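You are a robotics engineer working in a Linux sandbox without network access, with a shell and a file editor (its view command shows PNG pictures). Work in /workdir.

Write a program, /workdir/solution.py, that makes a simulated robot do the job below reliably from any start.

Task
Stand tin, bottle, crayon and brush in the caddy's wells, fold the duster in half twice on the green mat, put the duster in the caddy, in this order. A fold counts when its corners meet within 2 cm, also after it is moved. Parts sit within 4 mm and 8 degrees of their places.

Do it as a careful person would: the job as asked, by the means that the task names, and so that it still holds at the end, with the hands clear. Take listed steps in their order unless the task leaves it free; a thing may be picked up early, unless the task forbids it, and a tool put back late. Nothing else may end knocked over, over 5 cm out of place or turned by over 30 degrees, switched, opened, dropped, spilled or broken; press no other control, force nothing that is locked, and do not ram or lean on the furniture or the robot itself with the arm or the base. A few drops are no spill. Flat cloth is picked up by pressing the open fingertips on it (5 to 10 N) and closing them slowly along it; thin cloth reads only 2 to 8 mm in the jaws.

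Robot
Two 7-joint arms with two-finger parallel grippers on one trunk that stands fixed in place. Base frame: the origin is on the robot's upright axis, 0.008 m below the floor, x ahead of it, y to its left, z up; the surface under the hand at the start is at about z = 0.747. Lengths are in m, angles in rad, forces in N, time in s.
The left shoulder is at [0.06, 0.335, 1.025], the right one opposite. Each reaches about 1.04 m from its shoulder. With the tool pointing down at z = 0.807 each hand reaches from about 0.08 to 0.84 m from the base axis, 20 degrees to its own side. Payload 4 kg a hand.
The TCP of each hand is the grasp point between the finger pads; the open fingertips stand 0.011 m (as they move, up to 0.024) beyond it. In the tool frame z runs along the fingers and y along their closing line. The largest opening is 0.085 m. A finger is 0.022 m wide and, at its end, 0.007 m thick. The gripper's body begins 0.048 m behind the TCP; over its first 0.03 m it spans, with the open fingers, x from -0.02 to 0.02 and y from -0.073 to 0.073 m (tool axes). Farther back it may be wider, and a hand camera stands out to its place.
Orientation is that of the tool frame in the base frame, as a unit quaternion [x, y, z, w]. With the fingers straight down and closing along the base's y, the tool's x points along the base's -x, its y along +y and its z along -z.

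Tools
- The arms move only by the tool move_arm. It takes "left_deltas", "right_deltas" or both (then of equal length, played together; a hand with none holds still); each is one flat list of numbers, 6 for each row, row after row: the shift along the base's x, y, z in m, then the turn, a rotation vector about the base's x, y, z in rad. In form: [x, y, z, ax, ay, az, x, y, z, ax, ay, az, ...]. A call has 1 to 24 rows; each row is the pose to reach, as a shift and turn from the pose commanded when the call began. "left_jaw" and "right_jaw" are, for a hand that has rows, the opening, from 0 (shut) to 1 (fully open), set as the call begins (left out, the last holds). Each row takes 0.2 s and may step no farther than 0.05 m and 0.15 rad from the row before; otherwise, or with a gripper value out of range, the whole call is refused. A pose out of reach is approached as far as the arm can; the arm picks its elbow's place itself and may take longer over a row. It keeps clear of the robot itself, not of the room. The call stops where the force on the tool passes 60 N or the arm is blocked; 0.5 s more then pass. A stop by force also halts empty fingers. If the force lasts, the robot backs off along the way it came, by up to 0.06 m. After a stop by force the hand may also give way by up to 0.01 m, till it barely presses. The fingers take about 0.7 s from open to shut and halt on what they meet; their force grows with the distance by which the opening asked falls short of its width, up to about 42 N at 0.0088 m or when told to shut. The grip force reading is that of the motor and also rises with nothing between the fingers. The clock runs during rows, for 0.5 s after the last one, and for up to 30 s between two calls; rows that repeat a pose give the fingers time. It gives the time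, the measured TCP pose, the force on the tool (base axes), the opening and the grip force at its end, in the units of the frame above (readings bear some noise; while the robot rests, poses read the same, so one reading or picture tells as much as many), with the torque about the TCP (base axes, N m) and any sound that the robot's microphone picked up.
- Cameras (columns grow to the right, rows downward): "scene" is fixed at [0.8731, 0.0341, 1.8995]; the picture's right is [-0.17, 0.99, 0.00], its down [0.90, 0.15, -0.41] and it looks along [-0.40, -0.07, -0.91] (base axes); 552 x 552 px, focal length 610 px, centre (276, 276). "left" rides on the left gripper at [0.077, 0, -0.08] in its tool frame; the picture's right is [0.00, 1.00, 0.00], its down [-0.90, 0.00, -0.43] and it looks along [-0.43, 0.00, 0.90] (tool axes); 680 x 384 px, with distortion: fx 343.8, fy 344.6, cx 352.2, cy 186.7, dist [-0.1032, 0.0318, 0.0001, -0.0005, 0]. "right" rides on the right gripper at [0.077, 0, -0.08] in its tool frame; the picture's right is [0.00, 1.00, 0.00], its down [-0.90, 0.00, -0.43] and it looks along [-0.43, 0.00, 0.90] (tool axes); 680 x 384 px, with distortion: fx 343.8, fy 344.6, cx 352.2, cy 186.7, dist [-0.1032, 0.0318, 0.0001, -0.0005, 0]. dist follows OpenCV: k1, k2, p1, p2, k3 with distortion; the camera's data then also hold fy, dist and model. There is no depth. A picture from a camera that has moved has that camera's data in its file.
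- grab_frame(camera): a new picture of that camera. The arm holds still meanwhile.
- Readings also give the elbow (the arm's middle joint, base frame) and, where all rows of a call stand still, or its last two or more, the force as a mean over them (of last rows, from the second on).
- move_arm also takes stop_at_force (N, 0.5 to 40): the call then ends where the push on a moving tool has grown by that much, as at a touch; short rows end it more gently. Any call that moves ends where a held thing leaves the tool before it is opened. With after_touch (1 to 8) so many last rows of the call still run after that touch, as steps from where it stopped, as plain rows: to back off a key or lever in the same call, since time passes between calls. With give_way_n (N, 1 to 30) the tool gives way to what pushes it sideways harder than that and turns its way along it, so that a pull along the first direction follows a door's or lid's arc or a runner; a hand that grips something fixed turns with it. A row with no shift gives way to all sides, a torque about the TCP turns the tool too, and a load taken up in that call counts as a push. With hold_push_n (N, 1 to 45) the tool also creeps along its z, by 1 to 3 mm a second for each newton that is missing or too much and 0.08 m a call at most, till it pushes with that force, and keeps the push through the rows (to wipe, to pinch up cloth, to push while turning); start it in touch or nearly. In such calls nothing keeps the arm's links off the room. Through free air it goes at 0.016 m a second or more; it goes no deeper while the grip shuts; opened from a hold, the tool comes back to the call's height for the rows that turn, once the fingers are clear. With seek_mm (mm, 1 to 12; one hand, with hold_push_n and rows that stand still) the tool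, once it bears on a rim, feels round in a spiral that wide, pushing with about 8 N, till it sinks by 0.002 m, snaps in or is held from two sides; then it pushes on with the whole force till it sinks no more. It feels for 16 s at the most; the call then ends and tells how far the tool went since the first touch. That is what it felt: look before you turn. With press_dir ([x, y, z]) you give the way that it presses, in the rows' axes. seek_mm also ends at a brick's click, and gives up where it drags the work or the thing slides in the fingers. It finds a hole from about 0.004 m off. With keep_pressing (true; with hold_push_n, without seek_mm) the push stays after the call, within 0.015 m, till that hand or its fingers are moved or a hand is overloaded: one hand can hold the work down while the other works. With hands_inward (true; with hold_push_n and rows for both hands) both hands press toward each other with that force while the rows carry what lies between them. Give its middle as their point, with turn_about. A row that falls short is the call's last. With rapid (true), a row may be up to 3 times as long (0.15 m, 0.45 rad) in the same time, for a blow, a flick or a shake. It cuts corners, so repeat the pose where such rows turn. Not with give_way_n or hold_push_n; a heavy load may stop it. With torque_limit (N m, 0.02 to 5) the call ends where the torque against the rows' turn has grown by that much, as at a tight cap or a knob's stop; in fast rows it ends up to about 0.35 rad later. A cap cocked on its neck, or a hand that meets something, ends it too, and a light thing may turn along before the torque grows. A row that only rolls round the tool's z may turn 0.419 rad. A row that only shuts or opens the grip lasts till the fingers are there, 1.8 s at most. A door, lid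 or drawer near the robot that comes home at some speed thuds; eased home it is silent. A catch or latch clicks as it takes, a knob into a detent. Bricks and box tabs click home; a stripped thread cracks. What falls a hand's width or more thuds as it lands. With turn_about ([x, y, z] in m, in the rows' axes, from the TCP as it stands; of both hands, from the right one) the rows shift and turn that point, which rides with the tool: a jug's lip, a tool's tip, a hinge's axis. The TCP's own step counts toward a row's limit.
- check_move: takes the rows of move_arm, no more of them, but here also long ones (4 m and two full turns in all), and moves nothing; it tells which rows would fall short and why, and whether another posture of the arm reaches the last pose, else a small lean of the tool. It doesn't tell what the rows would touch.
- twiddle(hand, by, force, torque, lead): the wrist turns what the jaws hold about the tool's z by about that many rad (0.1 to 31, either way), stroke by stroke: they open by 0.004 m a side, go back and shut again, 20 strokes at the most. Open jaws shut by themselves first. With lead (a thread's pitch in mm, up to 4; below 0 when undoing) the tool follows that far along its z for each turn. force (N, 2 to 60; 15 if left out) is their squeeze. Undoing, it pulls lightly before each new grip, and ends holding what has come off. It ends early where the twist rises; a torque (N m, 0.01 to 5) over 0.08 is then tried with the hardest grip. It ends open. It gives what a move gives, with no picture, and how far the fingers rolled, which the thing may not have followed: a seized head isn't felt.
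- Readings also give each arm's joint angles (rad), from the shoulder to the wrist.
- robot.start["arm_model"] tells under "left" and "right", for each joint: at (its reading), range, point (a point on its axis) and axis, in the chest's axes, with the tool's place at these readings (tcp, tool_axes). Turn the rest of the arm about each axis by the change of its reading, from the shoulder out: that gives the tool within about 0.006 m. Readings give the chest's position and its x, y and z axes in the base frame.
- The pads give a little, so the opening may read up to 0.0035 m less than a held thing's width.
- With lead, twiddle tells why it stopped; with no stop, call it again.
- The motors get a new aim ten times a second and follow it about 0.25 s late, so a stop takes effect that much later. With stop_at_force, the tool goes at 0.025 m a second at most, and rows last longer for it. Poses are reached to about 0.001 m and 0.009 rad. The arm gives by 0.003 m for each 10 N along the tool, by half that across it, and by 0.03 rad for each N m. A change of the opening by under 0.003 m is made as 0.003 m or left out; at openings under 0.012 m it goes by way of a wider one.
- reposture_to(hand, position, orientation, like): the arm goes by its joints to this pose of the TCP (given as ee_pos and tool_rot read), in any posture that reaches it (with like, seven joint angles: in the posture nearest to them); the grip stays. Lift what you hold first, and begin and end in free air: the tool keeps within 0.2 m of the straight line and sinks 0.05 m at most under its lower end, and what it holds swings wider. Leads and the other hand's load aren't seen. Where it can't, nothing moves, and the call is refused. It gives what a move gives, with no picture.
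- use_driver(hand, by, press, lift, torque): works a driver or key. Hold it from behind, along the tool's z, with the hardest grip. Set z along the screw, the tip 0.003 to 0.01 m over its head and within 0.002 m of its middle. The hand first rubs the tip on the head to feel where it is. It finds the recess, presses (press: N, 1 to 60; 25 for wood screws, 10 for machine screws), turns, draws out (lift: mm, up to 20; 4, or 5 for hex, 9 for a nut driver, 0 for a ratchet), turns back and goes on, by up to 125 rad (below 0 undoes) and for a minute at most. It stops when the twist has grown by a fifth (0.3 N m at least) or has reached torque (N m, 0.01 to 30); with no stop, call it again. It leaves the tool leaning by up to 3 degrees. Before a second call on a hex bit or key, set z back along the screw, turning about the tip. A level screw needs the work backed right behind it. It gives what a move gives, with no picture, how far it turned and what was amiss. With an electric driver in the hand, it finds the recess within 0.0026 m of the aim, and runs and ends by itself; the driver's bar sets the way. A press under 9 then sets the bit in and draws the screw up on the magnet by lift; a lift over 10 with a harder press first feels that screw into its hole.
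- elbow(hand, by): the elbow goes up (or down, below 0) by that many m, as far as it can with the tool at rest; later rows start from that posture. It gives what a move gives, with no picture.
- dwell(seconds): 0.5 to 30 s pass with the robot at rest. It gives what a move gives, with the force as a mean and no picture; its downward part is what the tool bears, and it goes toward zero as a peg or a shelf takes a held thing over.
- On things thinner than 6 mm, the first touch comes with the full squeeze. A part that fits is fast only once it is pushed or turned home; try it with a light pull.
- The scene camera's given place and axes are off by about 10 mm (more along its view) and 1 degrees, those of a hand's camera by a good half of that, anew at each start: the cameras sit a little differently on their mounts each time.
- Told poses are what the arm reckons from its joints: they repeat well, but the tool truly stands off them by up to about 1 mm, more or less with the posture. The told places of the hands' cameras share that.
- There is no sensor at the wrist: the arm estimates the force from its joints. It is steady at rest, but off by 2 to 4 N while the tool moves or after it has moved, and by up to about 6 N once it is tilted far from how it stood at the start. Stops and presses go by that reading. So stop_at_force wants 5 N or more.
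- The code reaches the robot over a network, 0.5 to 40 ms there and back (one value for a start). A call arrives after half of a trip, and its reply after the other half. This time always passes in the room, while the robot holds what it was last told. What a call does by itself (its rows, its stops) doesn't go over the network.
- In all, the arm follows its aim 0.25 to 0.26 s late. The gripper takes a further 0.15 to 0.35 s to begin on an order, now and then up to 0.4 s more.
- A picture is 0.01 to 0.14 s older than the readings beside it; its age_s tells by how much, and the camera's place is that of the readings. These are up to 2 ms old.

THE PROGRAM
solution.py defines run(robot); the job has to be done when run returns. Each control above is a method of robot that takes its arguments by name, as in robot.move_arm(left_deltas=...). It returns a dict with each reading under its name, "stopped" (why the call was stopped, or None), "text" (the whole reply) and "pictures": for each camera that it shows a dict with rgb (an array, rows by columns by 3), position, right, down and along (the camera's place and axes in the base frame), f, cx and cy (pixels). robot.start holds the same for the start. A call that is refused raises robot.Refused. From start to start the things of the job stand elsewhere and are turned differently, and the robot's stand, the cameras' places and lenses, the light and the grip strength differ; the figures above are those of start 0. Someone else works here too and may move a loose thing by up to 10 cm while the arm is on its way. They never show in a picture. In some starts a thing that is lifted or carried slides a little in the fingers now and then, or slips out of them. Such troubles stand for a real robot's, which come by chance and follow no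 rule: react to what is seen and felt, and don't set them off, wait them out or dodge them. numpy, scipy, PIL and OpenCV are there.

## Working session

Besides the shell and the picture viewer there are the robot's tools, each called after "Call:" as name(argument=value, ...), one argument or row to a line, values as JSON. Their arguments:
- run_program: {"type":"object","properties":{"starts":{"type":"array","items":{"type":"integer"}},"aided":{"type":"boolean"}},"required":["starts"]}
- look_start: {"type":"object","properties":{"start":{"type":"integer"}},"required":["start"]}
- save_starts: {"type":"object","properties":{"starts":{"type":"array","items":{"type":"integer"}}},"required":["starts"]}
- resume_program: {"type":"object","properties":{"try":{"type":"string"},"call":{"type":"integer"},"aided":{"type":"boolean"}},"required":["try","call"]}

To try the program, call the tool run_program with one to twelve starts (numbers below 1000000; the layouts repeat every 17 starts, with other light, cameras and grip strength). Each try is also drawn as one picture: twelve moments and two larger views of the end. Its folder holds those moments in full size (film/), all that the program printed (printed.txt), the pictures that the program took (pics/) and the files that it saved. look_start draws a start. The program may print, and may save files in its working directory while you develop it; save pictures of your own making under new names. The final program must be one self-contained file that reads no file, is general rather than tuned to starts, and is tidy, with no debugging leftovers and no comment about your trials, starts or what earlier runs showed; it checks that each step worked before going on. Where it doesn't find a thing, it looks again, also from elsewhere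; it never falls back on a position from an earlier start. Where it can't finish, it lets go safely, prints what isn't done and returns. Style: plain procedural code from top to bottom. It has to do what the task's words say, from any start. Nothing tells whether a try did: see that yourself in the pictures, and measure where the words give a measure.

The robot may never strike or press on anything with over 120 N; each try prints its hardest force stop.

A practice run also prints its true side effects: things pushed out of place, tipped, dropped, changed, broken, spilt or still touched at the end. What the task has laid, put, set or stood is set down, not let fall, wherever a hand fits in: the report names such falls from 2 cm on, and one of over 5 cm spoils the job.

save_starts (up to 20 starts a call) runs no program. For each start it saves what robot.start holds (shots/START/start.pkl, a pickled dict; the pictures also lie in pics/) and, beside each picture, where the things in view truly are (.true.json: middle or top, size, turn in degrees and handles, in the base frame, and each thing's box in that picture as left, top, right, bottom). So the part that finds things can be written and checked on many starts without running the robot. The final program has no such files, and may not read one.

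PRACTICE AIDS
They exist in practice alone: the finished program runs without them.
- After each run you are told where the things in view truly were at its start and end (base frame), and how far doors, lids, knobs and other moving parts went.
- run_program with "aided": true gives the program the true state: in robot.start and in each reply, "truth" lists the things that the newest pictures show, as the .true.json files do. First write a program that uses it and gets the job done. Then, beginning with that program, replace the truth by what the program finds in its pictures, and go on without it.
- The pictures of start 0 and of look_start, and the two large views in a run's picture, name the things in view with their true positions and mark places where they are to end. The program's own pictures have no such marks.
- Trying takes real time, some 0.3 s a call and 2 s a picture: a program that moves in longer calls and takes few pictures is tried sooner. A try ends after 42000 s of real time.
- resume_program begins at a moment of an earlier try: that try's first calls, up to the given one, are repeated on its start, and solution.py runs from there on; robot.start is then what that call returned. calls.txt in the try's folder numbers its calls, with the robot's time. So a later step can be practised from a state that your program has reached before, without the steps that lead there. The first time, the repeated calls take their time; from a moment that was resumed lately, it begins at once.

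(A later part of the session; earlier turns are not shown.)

Call:
run_program(
  starts=[5,11,12,14],
  aided=true,
)

```text
start 5: the program ran to its end; ended at 193 s after 111 calls; force stops 0; side effects: none; picture: runs/009_start5/film.png
truly, at the start (base frame, m): caddy middle [0.691, -0.337, 0.748], turned -108.0 degrees; wax tin middle [0.711, -0.089, 0.75], turned 138.0 degrees; oil bottle middle [0.523, -0.134, 0.775], turned 33.0 degrees; filler crayon middle [0.466, -0.216, 0.768], turned 11.0 degrees; buffing brush middle [0.465, -0.054, 0.752], turned -159.0 degrees; duster middle [0.574, 0.148, 0.753], its own corners [[0.695, 0.167, 0.739], [0.602, 0.155, 0.736], [0.468, 0.046, 0.736], [0.599, 0.199, 0.736]], 25% lying open; green mat top [0.73, -0.123, 0.735], turned 88.0 degrees; caddy top [0.659, -0.327, 0.74], turned 72.0 degrees; scrap tray middle [0.535, 0.375, 0.746], turned -92.0 degrees; short divider middle [0.645, -0.635, 0.751], turned -92.0 degrees; drawer pull middle [0.444, -0.657, 0.756], turned -92.0 degrees
truly, at the end (base frame, m): caddy middle [0.691, -0.337, 0.748], turned -108.0 degrees; wax tin middle [0.824, -0.296, 0.762], turned 119.0 degrees; oil bottle middle [0.806, -0.356, 0.787], turned 32.0 degrees; filler crayon middle [0.789, -0.405, 0.78], turned 27.0 degrees; buffing brush middle [0.772, -0.458, 0.764], turned 161.0 degrees; duster middle [0.574, 0.148, 0.753], its own corners [[0.695, 0.167, 0.739], [0.602, 0.155, 0.736], [0.468, 0.046, 0.736], [0.599, 0.199, 0.736]], 25% lying open; green mat top [0.73, -0.123, 0.735], turned 88.0 degrees; caddy top [0.659, -0.327, 0.74], turned 72.0 degrees; drawer pull middle [0.444, -0.657, 0.756], turned -92.0 degrees; cherry insert middle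 [0.518, 0.519, 0.773], turned -92.0 degrees; drawer pull middle [0.442, -0.717, 0.756], turned -92.0 degrees; cherry insert middle [0.568, 0.517, 0.773], turned -92.0 degrees; long divider middle [0.518, -0.685, 0.751], turned -92.0 degrees; cherry insert middle [0.618, 0.515, 0.773], turned -92.0 degrees; scrap tray middle [0.535, 0.375, 0.746], turned -92.0 degrees

start 11: the program ran to its end; ended at 379 s after 135 calls; force stops 0; side effects: none; picture: runs/009_start11/film.png
truly, at the start (base frame, m): caddy middle [0.739, -0.237, 0.756], turned -71.0 degrees; wax tin middle [0.421, 0.064, 0.758], turned 0.0 degrees; oil bottle middle [0.43, -0.052, 0.783], turned 67.0 degrees; filler crayon middle [0.477, -0.168, 0.776], turned 15.0 degrees; buffing brush middle [0.591, -0.015, 0.76], turned 123.0 degrees; duster middle [0.468, 0.251, 0.762], its own corners [[0.587, 0.304, 0.746], [0.49, 0.256, 0.744], [0.387, 0.123, 0.744], [0.452, 0.325, 0.744]], 28% lying open; green mat top [0.702, 0.046, 0.743], turned 99.0 degrees; caddy top [0.708, -0.247, 0.748], turned 109.0 degrees; drawer pull middle [0.528, -0.534, 0.764], turned -81.0 degrees; short divider middle [0.72, -0.473, 0.759], turned -81.0 degrees; long divider middle [0.606, -0.547, 0.759], turned -81.0 degrees
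truly, at the end (base frame, m): caddy middle [0.739, -0.237, 0.756], turned -71.0 degrees; wax tin middle [0.821, -0.124, 0.77], turned -26.0 degrees; oil bottle middle [0.842, -0.183, 0.795], turned 0.0 degrees; filler crayon middle [0.858, -0.233, 0.788], turned 52.0 degrees; buffing brush middle [0.638, -0.029, 0.76], turned 150.0 degrees; duster middle [0.468, 0.251, 0.762], its own corners [[0.587, 0.304, 0.746], [0.49, 0.256, 0.744], [0.387, 0.123, 0.744], [0.452, 0.325, 0.744]], 28% lying open; green mat top [0.702, 0.046, 0.743], turned 99.0 degrees; caddy top [0.708, -0.247, 0.748], turned 109.0 degrees; scrap tray middle [0.411, 0.495, 0.754], turned -81.0 degrees; drawer pull middle [0.528, -0.534, 0.764], turned -81.0 degrees; drawer pull middle [0.537, -0.594, 0.764], turned -81.0 degrees; long divider middle [0.606, -0.547, 0.759], turned -81.0 degrees

start 12: the program ran to its end; ended at 183 s after 108 calls; force stops 0; side effects: none; picture: runs/009_start12/film.png
truly, at the start (base frame, m): caddy middle [0.495, -0.105, 0.756], turned -176.0 degrees; wax tin middle [0.352, 0.119, 0.758], turned 85.0 degrees; oil bottle middle [0.624, 0.196, 0.783], turned 50.0 degrees; filler crayon middle [0.407, 0.155, 0.776], turned 40.0 degrees; buffing brush middle [0.576, 0.114, 0.76], turned -164.0 degrees; duster middle [0.473, 0.398, 0.765], its own corners [[0.573, 0.458, 0.744], [0.492, 0.406, 0.744], [0.38, 0.27, 0.744], [0.473, 0.454, 0.744]], 27% lying open; green mat top [0.607, 0.163, 0.743], turned 98.0 degrees; caddy top [0.493, -0.072, 0.748], turned 4.0 degrees; scrap tray middle [0.323, 0.616, 0.754], turned -82.0 degrees
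truly, at the end (base frame, m): caddy middle [0.495, -0.105, 0.756], turned -176.0 degrees; wax tin middle [0.584, -0.213, 0.77], turned 34.0 degrees; oil bottle middle [0.523, -0.217, 0.795], turned 21.0 degrees; filler crayon middle [0.47, -0.222, 0.788], turned 3.0 degrees; buffing brush middle [0.414, -0.227, 0.772], turned 94.0 degrees; duster middle [0.473, 0.398, 0.765], its own corners [[0.573, 0.458, 0.744], [0.492, 0.406, 0.744], [0.38, 0.27, 0.744], [0.473, 0.454, 0.744]], 27% lying open; green mat top [0.607, 0.163, 0.743], turned 98.0 degrees; caddy top [0.493, -0.072, 0.748], turned 4.0 degrees; scrap tray middle [0.323, 0.616, 0.754], turned -82.0 degrees; drawer pull middle [0.434, -0.475, 0.764], turned -82.0 degrees; drawer pull middle [0.425, -0.415, 0.764], turned -82.0 degrees; long divider middle [0.503, -0.429, 0.759], turned -82.0 degrees

start 14: the program ran to its end; ended at 673 s after 379 calls; force stops 0; side effects: none; picture: runs/009_start14/film.png
truly, at the start (base frame, m): caddy middle [0.692, -0.29, 0.748], turned -11.0 degrees; wax tin middle [0.488, -0.149, 0.75], turned -149.0 degrees; oil bottle middle [0.649, -0.07, 0.775], turned -156.0 degrees; filler crayon middle [0.474, 0.109, 0.769], turned 91.0 degrees; buffing brush middle [0.451, 0.057, 0.752], turned -105.0 degrees; duster middle [0.573, 0.192, 0.755], its own corners [[0.699, 0.209, 0.737], [0.6, 0.187, 0.736], [0.451, 0.108, 0.736], [0.581, 0.237, 0.773]], 19% lying open; green mat top [0.655, 0.008, 0.735], turned 87.0 degrees; caddy top [0.686, -0.322, 0.74], turned 169.0 degrees; scrap tray middle [0.468, 0.509, 0.746], turned -93.0 degrees; short divider middle [0.561, -0.503, 0.751], turned -93.0 degrees; drawer pull middle [0.359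, -0.522, 0.756], turned -93.0 degrees; short divider middle [0.558, -0.545, 0.751], turned -93.0 degrees; long divider middle [0.433, -0.551, 0.751], turned -93.0 degrees
truly, at the end (base frame, m): caddy middle [0.692, -0.29, 0.748], turned -11.0 degrees; wax tin middle [0.634, -0.164, 0.762], turned -156.0 degrees; oil bottle middle [0.696, -0.174, 0.787], turned -167.0 degrees; filler crayon middle [0.474, 0.109, 0.769], turned 91.0 degrees; buffing brush middle [0.451, 0.057, 0.752], turned -105.0 degrees; duster middle [0.573, 0.192, 0.755], its own corners [[0.699, 0.209, 0.737], [0.6, 0.187, 0.736], [0.451, 0.108, 0.736], [0.581, 0.237, 0.773]], 19% lying open; green mat top [0.655, 0.008, 0.735], turned 87.0 degrees; caddy top [0.686, -0.322, 0.74], turned 169.0 degrees; scrap tray middle [0.468, 0.509, 0.746], turned -93.0 degrees; shelf unit middle [0.64, 0.634, 0.783], turned -93.0 degrees
FAILED the crayon would not go into its well
```

```bash
cd /workdir; cat runs/009_start11/log.txt | cut -c1-260
```

```text
 10 cal [ 0.7384 -0.2353  5.0357] 0.7473 [0.702 0.046 0.161] [0.739, -0.237, 0.756] -71.0 0
 13    spot 0.77 False [0.4209 0.0651 0.7473]
 13 tin 71.8 right True merit 7.7 lean 0.3 yaws 0.79 0.32
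 14    take 0.64 [-0.8 -1.   0. ] [-1.   0.1  3.7]
 15    take 0.75 [-0.6 -0.   0. ] [-1.6  0.1  3.7]
 16    in hand 0.99 1 [ 1.  -0.1 -0.4] [0.1 0.1 0.3]
 17    caddy 0.79 [-0.2 -0.7 -0.3]
 17    in hand 0.97 1 [-0.2 -0.3  3.3] [0.  0.4 0. ]
 17    held err [-0.6  0.2  5.2] tilt 0.7 1
 17    lowered 0.0129
 18    seated? tin 0.88 0.32 [-0.5  0.8  1.3] [0.821, -0.124, 0.77] -26.0 0
 19    spot 0.76 False [ 0.4297 -0.0508  0.7473]
 19 bottle 97.6 right True merit 7.54 lean 0.45 yaws 0.79 -0.42
 20    take 0.87 [-0.8 -2.3  0. ] [-1.1 -1.2  3.1]
 21    take 0.67 [-0.3  0.1  0. ] [-1.4 -1.1  3.1]
 22    in hand 0.93 1 [-0.3  0.2  1. ] [0.  0.3 0.3]
 23    caddy 0.83 [-0.8  0.5 -0.3]
 23    in hand 0.93 1 [-1.   0.4  1.8] [0.  0.4 0.4]
 23    held err [-1.9  1.9  4.6] tilt 0.5 0
 23    lowered 0.0128
 24    seated? bottle 0.9 0.53 [ 0.4  0.4 -1.5] [0.842, -0.183, 0.795] 0.0 0
 25    spot 0.92 False [ 0.4765 -0.1659  0.7473]
 25 crayon 128.6 right True merit 6.17 lean 0.6 yaws 0.26 0.89
 26    take 0.66 [-2.9 -2.   0. ] [-3.5  0.2  4.3]
 27    take 0.93 [ 0.3 -0.1  0. ] [-3.2  0.1  4.3]
 28    in hand 1.0 1 [-0.4 -0.1  0.7] [0.1 0.1 0.6]
 29    caddy 0.63 [-1.  -1.7  0.2]
 29    in hand 0.97 1 [ 0.3  0.1 -0.3] [ 0.  -0.1  0.5]
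 29    held err [-1.9 -1.5  5. ] tilt 0.1 0
 29    lowered 0.0128
 29   !short [ 0.799 -0.233  0.935] 161.2 right [0.8042, -0.2385, 0.9254] F [0.9, -1.4, -1.4] w 0.0853 gf 0.0 q [0.4, 1.2, 1.6, 0.7, 1.6, -1.6, -3.1] ['right hand out of reach, approached as far as the arm can: row 12 (row 12: joint 7 at its end (1 is at the s
 30    seated? crayon 0.96 0.48 [-0.2  0.6 -1.9] [0.858, -0.233, 0.788] 52.0 0
 31    spot 0.94 False [ 0.5907 -0.0147  0.7473]
 31 brush 182.1 right True merit 5.72 lean 0.6 yaws -1.0 0.32
 31   !short [0.576 0.007 0.884] 192.7 right [0.5765, 0.0052, 0.8851] F [0.9, 3.8, 0.4] w 0.0443 gf 0.2 q [1.2, 1.6, 2.2, 1.0, 1.7, -1.9, -3.1] ['right hand out of reach, approached as far as the arm can: row 21 (row 21: joint 7 at its end (1 is at the shoulde
 32    take 0.0 [0. 0. 0.] [-51.3  21.3   3.3]
 32   !short [ 0.587 -0.012  0.905] 222.3 right [0.5841, -0.0068, 0.9028] F [0.1, 1.8, -2.6] w 0.0853 gf 0.1 q [1.0, 1.4, 1.9, 1.0, 1.7, -1.9, -3.1] ['right hand out of reach, approached as far as the arm can: row 19 (row 19: joint 7 at its end (1 is at the sh
 33    spot 0.04 False [ 0.6318 -0.021   0.7473]
 33    spot 0.0 True [ 0.6322 -0.0209  0.7793]
 33   !short [0.54  0.105 1.103] 249.9 right [0.5399, 0.1029, 1.0993] F [1.6, -0.2, 0.1] w 0.0853 gf 0.1 q [1.2, 1.1, 2.0, 0.9, 1.6, -1.9, -3.1] ['right hand out of reach, approached as far as the arm can: row 18 (row 18: joint 7 at its end (1 is at the should
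 35   !short [ 0.635 -0.033  0.905] 287.5 right [0.6286, -0.0418, 0.9222] F [2.2, -0.1, 1.2] w 0.0853 gf 0.0 q [0.9, 1.3, 1.7, 0.9, 1.7, -1.8, -3.1] ['right hand out of reach, approached as far as the arm can: row 1 (row 1: joint 7 at its end (1 is at the shou
 36    spot 0.78 False [ 0.6408 -0.035   0.7473]
 36 brush 304.8 right True merit 5.72 lean 0.6 yaws -1.01 0.32
 36   !short [ 0.626 -0.012  0.884] 315.0 right [0.6264, -0.0142, 0.8855] F [1.0, 2.2, 0.1] w 0.0443 gf 0.0 q [1.1, 1.6, 2.2, 0.9, 1.7, -1.8, -3.1] ['right hand out of reach, approached as far as the arm can: row 20 (row 20: joint 7 at its end (1 is at the sho
 37    take 1.0 [-1.3  1.4  0. ] [-2.4  2.3  3.3]
 38    take 0.81 [0.2 0.1 0. ] [-2.2  2.4  3.3]
 39    in hand 1.0 1 [-0.6  0.2  0.8] [0.  0.1 0.1]
 39   !stop 337.0 right [0.6372, -0.028, 0.9] F [0.9, 3.7, -1.0] w 0.017 gf 0.1 q [1.1, 1.4, 1.6, 0.9, 2.2, -1.6, 1.9] ['stopped in row 6 (right hand): the held thing left the tool; the commanded pose is now the measured one']
 39   !short [ 0.808 -0.256  0.935] 349.9 right [0.7962, -0.2408, 0.9363] F [1.2, 1.1, -0.5] w 0.0853 gf 0.1 q [0.5, 1.2, 1.6, 0.7, 1.7, -1.6, -3.1] ['right hand out of reach, approached as far as the arm can: row 19 (row 19: joint 7 at its end (1 is at the sh
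 40    seated? brush 0.85 0.27 [-0.6 -0.2  0.9] [0.638, -0.029, 0.76] 150.0 0
```

```bash
cd /workdir/dev; wc -l *.py; cat a_motion.py
```

```text
  223 a_motion.py
  273 b_vision.py
  176 c_things.py
  362 d_stand.py
   33 e1.py
   19 e2.py
   26 e3.py
   16 meas.py
    7 mont.py
   20 off.py
   30 t1.py
   35 t2.py
   13 t3.py
   20 t4.py
   11 tile.py
   26 x_dbg.py
   15 z_run.py
 1305 total
import cv2
import numpy as np
from scipy import ndimage
from scipy.optimize import least_squares
from scipy.spatial.transform import Rotation

HANDS = ("left", "right")
SHOULDER = {"left": np.array([0.06, 0.335, 1.025]), "right": np.array([0.06, -0.335, 1.025])}
SENSE = {"left": -1.0, "right": 1.0}
UP = np.array([0.0, 0.0, 1.0])
JAW = 0.085

TABLE_GUESS = 0.745
MAT_HALF = np.array([0.338, 0.42])
CADDY_HALF = np.array([0.114, 0.147])
CADDY_TOP, WELL_FLOOR, TRAY_FLOOR = 0.026, 0.012, 0.005
TRAY, TRAY_HALF = np.array([0.0, -0.033, 0.0]), 0.108
WELL_ROW = 0.114

# well: its place along the caddy's row; rim: that well's outline; core: half the rectangle that the
# profile is swept round; profile: (height, radius, colour of the band that begins there), from the foot up.
THINGS = {
    "tin": dict(well=-0.0797, rim=(0, 0, 0.025), core=(0, 0), profile=[
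        (0, 0.022, None), (0.0033, 0.0238, "yellow"), (0.016, 0.0227, None), (0.0288, 0.0236, "white")]),
    "bottle": dict(well=-0.0177, rim=(0, 0, 0.018), core=(0, 0), profile=[
        (0, 0.017, "brown"), (0.015, 0.0173, "white"), (0.041, 0.017, "brown"), (0.0495, 0.017, "brown"),
        (0.059, 0.007, "brown"), (0.064, 0.010, "black"), (0.0776, 0.010, "grey")]),
    "crayon": dict(well=0.0343, rim=(0, 0, 0.010), core=(0, 0), profile=[
        (0, 0.009, "orange"), (0.0165, 0.0093, "white"), (0.041, 0.0092, "orange"), (0.057, 0.009, "orange"), (0.066, 0.0038, "orange")]),
    "brush": dict(well=0.0903, rim=(0.013, 0.026, 0), core=(0.022, 0.009), profile=[
        (0, 0.0006, "black"), (0.0173, 0.003, "tan"), (0.032, 0.003, "tan")]),
}

S = {}


def unit(v):
    v = np.asarray(v, float)
    return v / (np.linalg.norm(v, axis=-1, keepdims=True) + 1e-12)


def heading(angle):
    return np.array([np.cos(angle), np.sin(angle), 0.0])


def bearing(v):
    return float(np.arctan2(v[1], v[0]))


def wrap(angle, period=2 * np.pi):
    return (angle + period / 2) % period - period / 2


def turn(vector):
    return Rotation.from_rotvec(vector).as_matrix()


def at_height(point, height):
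    return np.array([point[0], point[1], S["table"] + height])


def tool_axes(yaw, lean=0.0, roll=0.0):
    """Tool pointing down with its camera on the side `yaw`; `lean` swings the fingertips to that side."""
    return turn([0, 0, yaw]) @ turn([0, -lean, 0]) @ turn([roll, 0, 0]) @ np.diag([1.0, -1.0, -1.0])


def tip_reach(width):
    """How far the fingertips stand beyond the TCP at this opening."""
    return np.sqrt(0.0575 ** 2 - (width / 2 - 0.0055) ** 2) - 0.033


def tool_pose(hand):
    return np.array(S["now"][hand + "_ee_pos"]), Rotation.from_quat(S["now"][hand + "_tool_rot"]).as_matrix()


def opening(hand):
    return S["now"][hand + "_gripper_width"]


def split_turn(axes):
    """The yaw of the tool and the swing that takes it out of the vertical."""
    swing = np.cross(-UP, axes[:, 2])
    swing = unit(swing) * np.arctan2(np.linalg.norm(swing), -axes[2, 2])
    return bearing(turn(-swing) @ axes[:, 0]), swing


def wrist_yaw(hand):
    """The tool's yaw, counted on through the turns that the last joint has made."""
    yaw = split_turn(tool_pose(hand)[1])[0]
    joints = S["now"][hand + "_joint angles"]
    rough = bearing(tool_pose(hand)[0] - SHOULDER[hand]) + SENSE[hand] * (joints[6] + 0.25)
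    return rough + wrap(yaw - rough)


def is_at(hand, place, axes):
    now, held = tool_pose(hand)
    return np.linalg.norm(now - place) < 0.008 and np.abs(held - axes).max() < 0.05


def move(speed=0.2, jaws=None, wait=0, **named):
    """Take each named hand through its list of (position, axes); other names go to move_arm as they are.

    Tells whether the hands got there."""
    paths = {hand: named.pop(hand) for hand in HANDS if hand in named}
    begin = {hand: tool_pose(hand) for hand in paths}
    keys = {}
    for hand, path in paths.items():
        keys[hand] = [np.r_[begin[hand][0], wrist_yaw(hand), split_turn(begin[hand][1])[1]]]
        for place, axes in path:
            yaw, swing = split_turn(axes)
            middle = bearing(place - SHOULDER[hand]) + SENSE[hand] * 0.25
            near = keys[hand][-1][3] + wrap(yaw - keys[hand][-1][3])
            keys[hand].append(np.r_[place, near if abs(near - keys[hand][-1][3]) < 0.3 else middle + wrap(yaw - middle), swing])
    rows = {hand: [] for hand in paths}
    for leg in range(len(next(iter(paths.values())))):
        steps = {hand: keys[hand][leg + 1] - keys[hand][leg] for hand in paths}
        count = max(max(np.linalg.norm(d[:3]) / (0.2 * speed), (abs(d[3]) + np.linalg.norm(d[4:])) / 0.14) for d in steps.values())
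        count = max(1, int(np.ceil(count)))
        for hand in paths:
            rows[hand] += [keys[hand][leg] + steps[hand] * i / count for i in range(1, count + 1)]
    for hand in paths:
        rows[hand] += [keys[hand][-1]] * wait
        rows[hand] = [(k[:3], turn(k[4:]) @ tool_axes(k[3])) for k in rows[hand]]
    for first in range(0, len(rows[hand]), 24):
        call = dict(named)
        for hand in paths:
            part = rows[hand][first:first + 24]
            call[hand + "_deltas"] = [float(v) for place, axes in part for v in
                                      np.r_[place - begin[hand][0], Rotation.from_matrix(axes @ begin[hand][1].T).as_rotvec()]]
            begin[hand] = part[-1]
            if jaws and hand in jaws:
                call[hand + "_jaw"] = float(np.clip(jaws[hand] / JAW, 0, 1))
        S["now"] = S["robot"].move_arm(**call)
        pressing = "hold_push_n" in named
        if S["now"]["stopped"] or not (pressing or all(is_at(hand, *begin[hand]) for hand in paths)):
            [say('  !stop' if S["now"]["stopped"] else '  !short %s' % begin[hand][0].round(3), hand) for hand in paths if not S["now"]["stopped"] or 'as was asked' not in S["now"]["stopped"]]  # DBG
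            return False
    return True


def go(hand, place, axes, width=None, **options):
    return move(jaws=None if width is None else {hand: width}, **{hand: [(place, axes)]}, **options)


def shift(hand, by, **options):
    place, axes = tool_pose(hand)
    return go(hand, place + by, axes, **options)


def set_jaw(hand, width, wait=4, **options):
    return shift(hand, 0.0, width=width, wait=wait, **options)


def in_reach(hand, place, axes):
    """Whether the arm gets there with its elbow bent and its wrist off the stop."""
    to_wrist = place - 0.3095 * axes[:, 2] - SHOULDER[hand]
    length = np.linalg.norm(to_wrist)
    if length > 0.715:
        return False
    slope = np.arcsin(to_wrist[2] / length) - np.arccos(np.clip((length ** 2 + 0.3143 ** 2 - 0.4208 ** 2) / (0.6286 * length), -1, 1))
    forearm = np.cos(slope) * heading(bearing(to_wrist)) + np.sin(slope) * UP
    return forearm @ axes[:, 2] > np.cos(1.8)


def outward(hand, place, lean):
    """The swing that leans the fingertips away from this hand's shoulder."""
    return turn(lean * np.cross(heading(bearing(place - SHOULDER[hand])), UP))


def reaching(hand, place, axes):
    """These axes, leaned outward as little as lets the arm reach the place."""
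    for lean in np.arange(0, 0.9, 0.05):
        leaned = outward(hand, place, lean) @ axes
        if in_reach(hand, place, leaned):
            break
    return leaned


def viewpoint(hand, target, distance, yaw=None, lean=0.0):
    """A tool pose from which the hand's camera sees the target clear of the fingers."""
    yaw = bearing(target - SHOULDER[hand]) if yaw is None else yaw
    for more in np.arange(lean, 0.9, 0.05):
        axes = outward(hand, target, more) @ tool_axes(yaw)
        place = target - axes @ (np.array([0.077, 0, -0.08]) + distance * unit([-0.33, 0, 0.944]))
        place[2] = max(place[2], S["table"] + 0.135)
        if in_reach(hand, place, axes):
            break
    return place, axes


def travel(hand, place, axes, width=None):
    """Take an empty hand to a pose by a way over all that stands on the mat."""
    now, held = tool_pose(hand)
    clear = S["table"] + 0.135
    if now[2] < clear - 0.005:
        go(hand, at_height(now, 0.135), held)
    over = np.array([place[0], place[1], max(place[2], clear)])
    if not go(hand, over, axes, width, speed=0.24, wait=1) and not S["now"]["stopped"]:
        try:
            S["now"] = S["robot"].reposture_to(hand=hand, position=(over + 0.04 * UP).tolist(),
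                                               orientation=Rotation.from_matrix(axes).as_quat().tolist())
        except S["robot"].Refused:
            return False
    return is_at(hand, place, axes) or go(hand, place, axes, wait=1)


def settle(hand, place, axes):
    """Bring the hand to a pose close by as exactly as it reads."""
    for _ in range(3):
        go(hand, place, axes, speed=0.08, wait=2)
        if np.linalg.norm((tool_pose(hand)[0] - place)[:2]) < 0.0004:
            break


def park(hand):
    """Put a hand out of the other's way."""
    place, axes = at_height([0.30, -0.56 * SENSE[hand]], 0.32), tool_axes(0.0)
    if not is_at(hand, place, axes):
        travel(hand, place, axes, JAW)


def other_hand(hand):
    return HANDS[hand == "left"]
```

```bash
cd /workdir/dev; cat b_vision.py
```

```text
# ---------------------------------------------------------------- pictures

def look(camera):
    """A new picture, with the pose of the hand that took it."""
    reply = S["robot"].grab_frame(camera=camera)
    view = dict(reply["pictures"][camera], camera=camera)
    view["hands"] = {hand: tool_pose(hand) + (opening(hand),) for hand in HANDS}
    keep(view, reply)  # DBG
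    return view


def camera_pose(view):
    """The camera's place and axes (as rows), corrected for how it sits on its mount."""
    mount = S["mount"][view["camera"]]
    axes = np.array([view["right"], view["down"], view["along"]])
    return view["position"] + mount[:3] @ axes, turn(mount[3:]).T @ axes


def lens(view):
    matrix = np.array([[view["f"], 0, view["cx"] - 0.5], [0, view.get("fy", view["f"]), view["cy"] - 0.5], [0, 0, 1]])
    return matrix, np.array(view.get("dist", np.zeros(5)), float)


def project(view, points):
    place, axes = camera_pose(view)
    matrix, (k1, k2, p1, p2, k3) = lens(view)
    local = (np.asarray(points) - place) @ axes.T
    depth = np.maximum(local[..., 2], 0.005)
    x, y = np.clip(local[..., 0] / depth, -3, 3), np.clip(local[..., 1] / depth, -3, 3)
    r = x * x + y * y
    bulge = 1 + r * (k1 + r * (k2 + r * k3))
    return np.stack([matrix[0, 2] + matrix[0, 0] * (x * bulge + 2 * p1 * x * y + p2 * (r + 2 * x * x)),
                     matrix[1, 2] + matrix[1, 1] * (y * bulge + 2 * p2 * x * y + p1 * (r + 2 * y * y))], -1)


def sample(image, pixels):
    """The image's values at these pixels, zero outside it."""
    grid = np.asarray(pixels, np.float32)
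    flat = grid.reshape(-1, 2)
    padded = np.pad(flat, ((0, -len(flat) % 1024), (0, 0))).reshape(-1, 1024, 2)
    values = cv2.remap(np.asarray(image, np.float32), padded, None, cv2.INTER_LINEAR)
    return values.reshape((-1,) + image.shape[2:])[:len(flat)].reshape(grid.shape[:-1] + image.shape[2:])


def finger_parts(width):
    """The gripper as convex pieces, in tool axes."""
    tip, inner = tip_reach(width), width / 2
    levels = [(0.011, inner, inner + 0.008, tip), (0.011, inner, inner + 0.016, tip - 0.016), (0.012, inner, inner + 0.018, tip - 0.036)]
    links = [(0.015, inner, inner + 0.034, tip - 0.036), (0.02, inner, inner + 0.036, tip - 0.045), (0.02, 0.0, 0.073, -0.07), (0.02, 0.0, 0.073, -0.08)]
    return [np.array([[sx * x, side * y, z] for x, y0, y1, z in part for sx in (-1, 1) for y in (y0, y1)])
            for side in (-1, 1) for part in (levels, links)]


def unhidden(view):
    """1 where no gripper stands in the way in this picture."""
    if "unhidden" not in view:
        hidden = np.zeros(view["rgb"].shape[:2], np.uint8)
        for hand, (place, axes, width) in view["hands"].items():
            parts = finger_parts(width)
            if hand != view["camera"]:
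                parts += [np.array([[x, y, z] for x in (-0.045, 0.095) for y in (-0.05, 0.05) for z in (-0.07, -0.36)])]
            for part in parts:
                points = place + part @ axes.T
                if hand == view["camera"] or ((points - view["position"]) @ view["along"]).min() > 0.02:
                    cv2.fillConvexPoly(hidden, cv2.convexHull(project(view, points).astype(np.int32)), 1)
        view["unhidden"] = 1.0 - cv2.dilate(hidden, np.ones((9, 9))).astype(np.float32)
    return view["unhidden"]


def colours(view):
    """Masks of the colours that the mat and the things of the job have."""
    if "colours" not in view:
        rgb = cv2.GaussianBlur(view["rgb"].astype(np.float32) / 255, (0, 0), 0.7)
        hue, sat, value = cv2.split(cv2.cvtColor(rgb, cv2.COLOR_RGB2HSV))
        hue = np.where(hue > 330, hue - 360, hue)
        green = (hue > 80) & (hue < 168) & (sat > 0.1)
        level = np.median(value[green]) if green.sum() > 2000 else 0.5
        view["colours"] = {
            "green": green & (value > 0.3 * level),
            "yellow": (hue > 41) & (hue < 72) & ((sat > 0.45) | (sat > 0.15) & (value > 1.3 * level)),
            "tan": (hue > 29) & (hue < 46) & (sat > 0.3) & (value > 0.9 * level),
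            "caddy": (hue > 10) & (hue < 33) & (sat > 0.25),
            "brown": (hue > 2) & (hue < 36) & (sat > 0.3) & (value < 1.2 * level),
            "orange": (hue > 5) & (hue < 28) & (sat > 0.35) & (value > 0.85 * level),
            "white": (sat < 0.22) & (value > 1.15 * level) & ~(green & (value < 1.5 * level)) | (sat < 0.1) & (value > 0.9 * level),
            "grey": (sat < 0.35) & ~green,
            "black": (value < 0.9 * level) & (sat < 0.42) & ~green | (value < 0.35 * level)}
    return view["colours"]


def level_grid(centre, half, step, height):
    """A square of points at this height over the mat; rows run along x, columns along y."""
    offsets = np.arange(-half, half, step)
    x, y = np.meshgrid(centre[0] + offsets, centre[1] + offsets, indexing="ij")
    return np.stack([x, y, np.full_like(x, S["table"] + height)], -1)


def colour_map(views, colour, grid):
    """For each grid point, the share of the views that show it in this colour, and whether any shows it."""
    hits, seen = 0.0, 0.0
    for view in views:
        pixels = project(view, grid)
        hits = hits + sample(colours(view)[colour] * unhidden(view), pixels)
        seen = seen + sample(unhidden(view), pixels)
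    return hits / np.maximum(seen, 0.5), seen > 0.5


def largest_patch(mask):
    labels, count = ndimage.label(mask)
    return labels == 1 + np.argmax(np.bincount(labels.ravel())[1:]) if count else np.zeros(mask.shape, bool)


def local(frame, points):
    """Base points in a level frame (x, y, yaw) that lies on the mat."""
    return (np.asarray(points) - at_height(frame, 0)) @ turn([0, 0, frame[2]])


def placed(frame, points):
    """Points of a level frame (x, y, yaw) in the base frame."""
    return at_height(frame, 0) + np.asarray(points, float) @ turn([0, 0, frame[2]]).T


def find_edges(image, pixels, normals, reach, falling=False):
    """The clearest colour step within `reach` pixels along each normal, and its size."""
    offsets = np.arange(-reach - 1.5, reach + 1.51, 0.5)
    across = normals[:, None] * offsets[:, None]
    along = normals[:, None, ::-1] * [1, -1]
    profile = sum(sample(image, pixels[:, None] + across + k * along) for k in (-1, 0, 1)) / 3
    steps = profile[:, :-4] - profile[:, 4:]
    steps = steps if falling else np.linalg.norm(steps, axis=-1)
    offsets = offsets[2:-2]
    peaks = (steps[:, 1:-1] >= steps[:, :-2]) & (steps[:, 1:-1] >= steps[:, 2:])
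    liking = np.sqrt(np.maximum(steps[:, 1:-1], 0)) * peaks * np.exp(-0.5 * (offsets[1:-1] / reach) ** 2)
    best, each = 1 + liking.argmax(1), np.arange(len(pixels))
    before, size, after = steps[each, best - 1], steps[each, best], steps[each, best + 1]
    fine = np.clip(0.25 * (after - before) / np.maximum(2 * size - before - after, 1e-3), -0.25, 0.25)
    return pixels + normals * (offsets[best] + fine)[:, None], size * (liking.max(1) > 0)


def picture_normals(view, points, tangents):
    """Where the points fall in the picture, and the direction to the right of their tangents there."""
    pixels = project(view, points)
    return pixels, unit(project(view, points + 0.0005 * tangents) - pixels)[:, ::-1] * [-1, 1]


# ---------------------------------------------------------------- mat, caddy and cameras

def outline(half_x, half_y, radius, z, spacing):
    """Points and tangents anticlockwise round a rectangle whose corners are rounded with this radius."""
    points, tangents = [], []
    for quarter, (sx, sy) in enumerate([(1, 1), (-1, 1), (-1, -1), (1, -1)]):
        corner = np.array([sx * half_x, sy * half_y, z])
        count = int(np.ceil(radius * np.pi / 2 / spacing))
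        for angle in (quarter + (np.arange(count) + 0.5) / max(count, 1)) * np.pi / 2:
            points.append(corner + radius * heading(angle))
            tangents.append(heading(angle + np.pi / 2))
        length = 2 * (half_y if quarter % 2 else half_x)
        count = int(length / spacing)
        for part in (np.arange(count) + 0.5) / max(count, 1):
            tangents.append(heading((quarter + 2) * np.pi / 2))
            points.append(corner + radius * heading((quarter + 1) * np.pi / 2) + part * length * tangents[-1])
    return np.array(points), np.array(tangents)


def caddy_edges():
    """The edges of the caddy's top face, each with the face on the left of its tangent."""
    points, tangents = outline(*CADDY_HALF, 0, CADDY_TOP, 0.008)
    holes = [(TRAY, outline(TRAY_HALF, TRAY_HALF, 0, CADDY_TOP, 0.008))]
    holes += [([thing["well"], WELL_ROW, 0], outline(*thing["rim"], CADDY_TOP, 0.003)) for thing in THINGS.values()]
    return (np.vstack([points] + [rim[0] + centre for centre, rim in holes]),
            np.vstack([tangents] + [-rim[1] for _, rim in holes]))


def match_caddy(view, frame, search):
    """The caddy's edges in this picture, sought up to `search` pixels from where the frame puts them."""
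    points, tangents = caddy_edges()
    pixels, normals = picture_normals(view, placed(frame, points), tangents @ turn([0, 0, frame[2]]).T)
    red = view["rgb"][..., 0].astype(np.float32)
    soft = cv2.GaussianBlur(red, (0, 0), 1.2)
    slopes = np.dstack(np.gradient(soft)[::-1]) * unhidden(view)[..., None]
    arms = pixels - np.median(pixels, 0)
    steps = np.arange(-search, search + 1, 2.0)
    shifts = np.stack(np.meshgrid(steps, steps), -1).reshape(-1, 1, 2)
    warps = [(0, 0)] if search < 15 else [(grow, twist) for grow in (-0.06, -0.03, 0, 0.03, 0.06) for twist in (-0.015, 0.015)]
    best = -1.0
    for grow, twist in warps:
        warped = pixels + grow * arms + twist * arms[:, ::-1] * [-1, 1]
        scores = np.clip(-(sample(slopes, warped[::2] + shifts) * normals[::2]).sum(-1), 0, 6).sum(1)
        if scores.max() > best:
            best, guess = scores.max(), warped + shifts[scores.argmax()]
    x, y = np.clip(arms / 200, -3, 3).T
    one, zero = np.ones_like(x), np.zeros_like(x)
    flow = np.array([[one, zero, x, y, zero, zero, x * x, x * y], [zero, one, zero, zero, x, y, x * y, y * y]]).transpose(2, 0, 1)
    lever = (normals[:, :, None] * flow).sum(1)
    for reach in (5, 3, 2, 2):
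        seen = (sample(unhidden(view), guess + 4 * normals) > 0.99) & (sample(unhidden(view), guess - 4 * normals) > 0.99)
        found, size = find_edges(red, guess, normals, reach, falling=True)
        errors = ((found - guess) * normals).sum(1)
        weights = seen * (size > 7) / (1 + (3 * errors / reach) ** 2)
        guess = guess + flow @ np.linalg.solve(lever.T @ (weights[:, None] * lever) + 0.1 * np.eye(8), lever.T @ (weights * errors))
    good = seen & (size > 7) & (np.abs(errors) < 1.0)
    return dict(view=view, points=points[good], pixels=found[good], normals=normals[good], share=good.sum() / max(seen.sum(), 60))


def edge_errors(matches, frame):
    return np.concatenate([((project(m["view"], placed(frame, m["points"])) - m["pixels"]) * m["normals"]).sum(1) for m in matches])


def fit_caddy(view, frame, search):
    """The caddy's frame from its edges in this picture, and the share of them that was found."""
    match = match_caddy(view, frame, search)
    if len(match["points"]) > 20:
        frame = least_squares(lambda f: edge_errors([match], f), frame, loss="soft_l1", x_scale=0.005).x
    return frame, match["share"]


def calibrate(views, frame):
    """Work out the cameras' mounts, the mat's height and the caddy's frame from these pictures of the caddy."""
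    cameras = sorted({view["camera"] for view in views})

    def misfit(values, matches):
        S["table"] = values[3]
        S["mount"].update(zip(cameras, values[4:].reshape(-1, 6)))
        return np.r_[edge_errors(matches, values), values[4:] / np.tile(np.repeat([0.005, 0.009], 3), len(cameras)) * 2]

    values = np.concatenate([frame, [S["table"]]] + [S["mount"][camera] for camera in cameras])
    for search in (36, 16, 4):
        matches = [match for match in (match_caddy(view, values, search) for view in views) if match["share"] > 0.6]
        if len(matches) < 3:
            return None
        values = least_squares(misfit, values, args=(matches,), loss="soft_l1", f_scale=2.0, x_scale=0.005).x
        spread = np.median(np.abs(misfit(values, matches)))
    return values[:3] if spread < 0.6 and len(matches) >= len(views) - 1 else None


def rough_caddy(views):
    """The caddy's frame from its patch of colour, but for a half turn."""
    grid = level_grid([0.6, 0.0], 0.8, 0.004, 0.02)
    share, seen = colour_map(views, "caddy", grid)
    patch = largest_patch(ndimage.binary_opening(share > 0.45, np.ones((11, 11))))
    if patch.sum() < 1200:
        return None
    centre, size, angle = cv2.minAreaRect(grid[patch][:, :2].astype(np.float32))
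    return np.array([*centre, np.radians(angle) + (np.pi / 2 if size[0] > size[1] else 0)])


def find_caddy(view):
    """The caddy's frame from a picture that shows it whole, or None."""
    rough = rough_caddy([view])
    if rough is None:
        return None
    frame, share = max((fit_caddy(view, rough + [0, 0, half_turn], 20) for half_turn in (0, np.pi)), key=lambda fit: fit[1])
    return frame if share > 0.5 else None


def find_mat(views):
    """The mat's frame, from its near and its left edge: x points away from the robot."""
    grid = level_grid([0.6, 0.0], 0.9, 0.004, 0.0)
    share, seen = colour_map(views, "green", grid)
    patch = ndimage.binary_fill_holes(largest_patch(ndimage.binary_opening(share > 0.4, np.ones((4, 4)))))
    if patch.sum() < 10000:
        return None
    border = grid[patch & ndimage.binary_dilation(seen & ~patch)]

    def straightness(yaw):
        return sum((np.histogram(line, np.arange(-1.3, 1.3, 0.008))[0] ** 2.0).sum() for line in local([0, 0, yaw], border).T[:2])

    yaw = max(np.radians(np.arange(-44.75, 45, 0.5)), key=straightness)
    spread = local([0, 0, yaw], grid[patch])
    middle = placed([0, 0, yaw], [np.percentile(spread[:, 0], 0.2) + MAT_HALF[0], np.percentile(spread[:, 1], 99.8) - MAT_HALF[1], 0])
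    return np.array([middle[0], middle[1], yaw])
```

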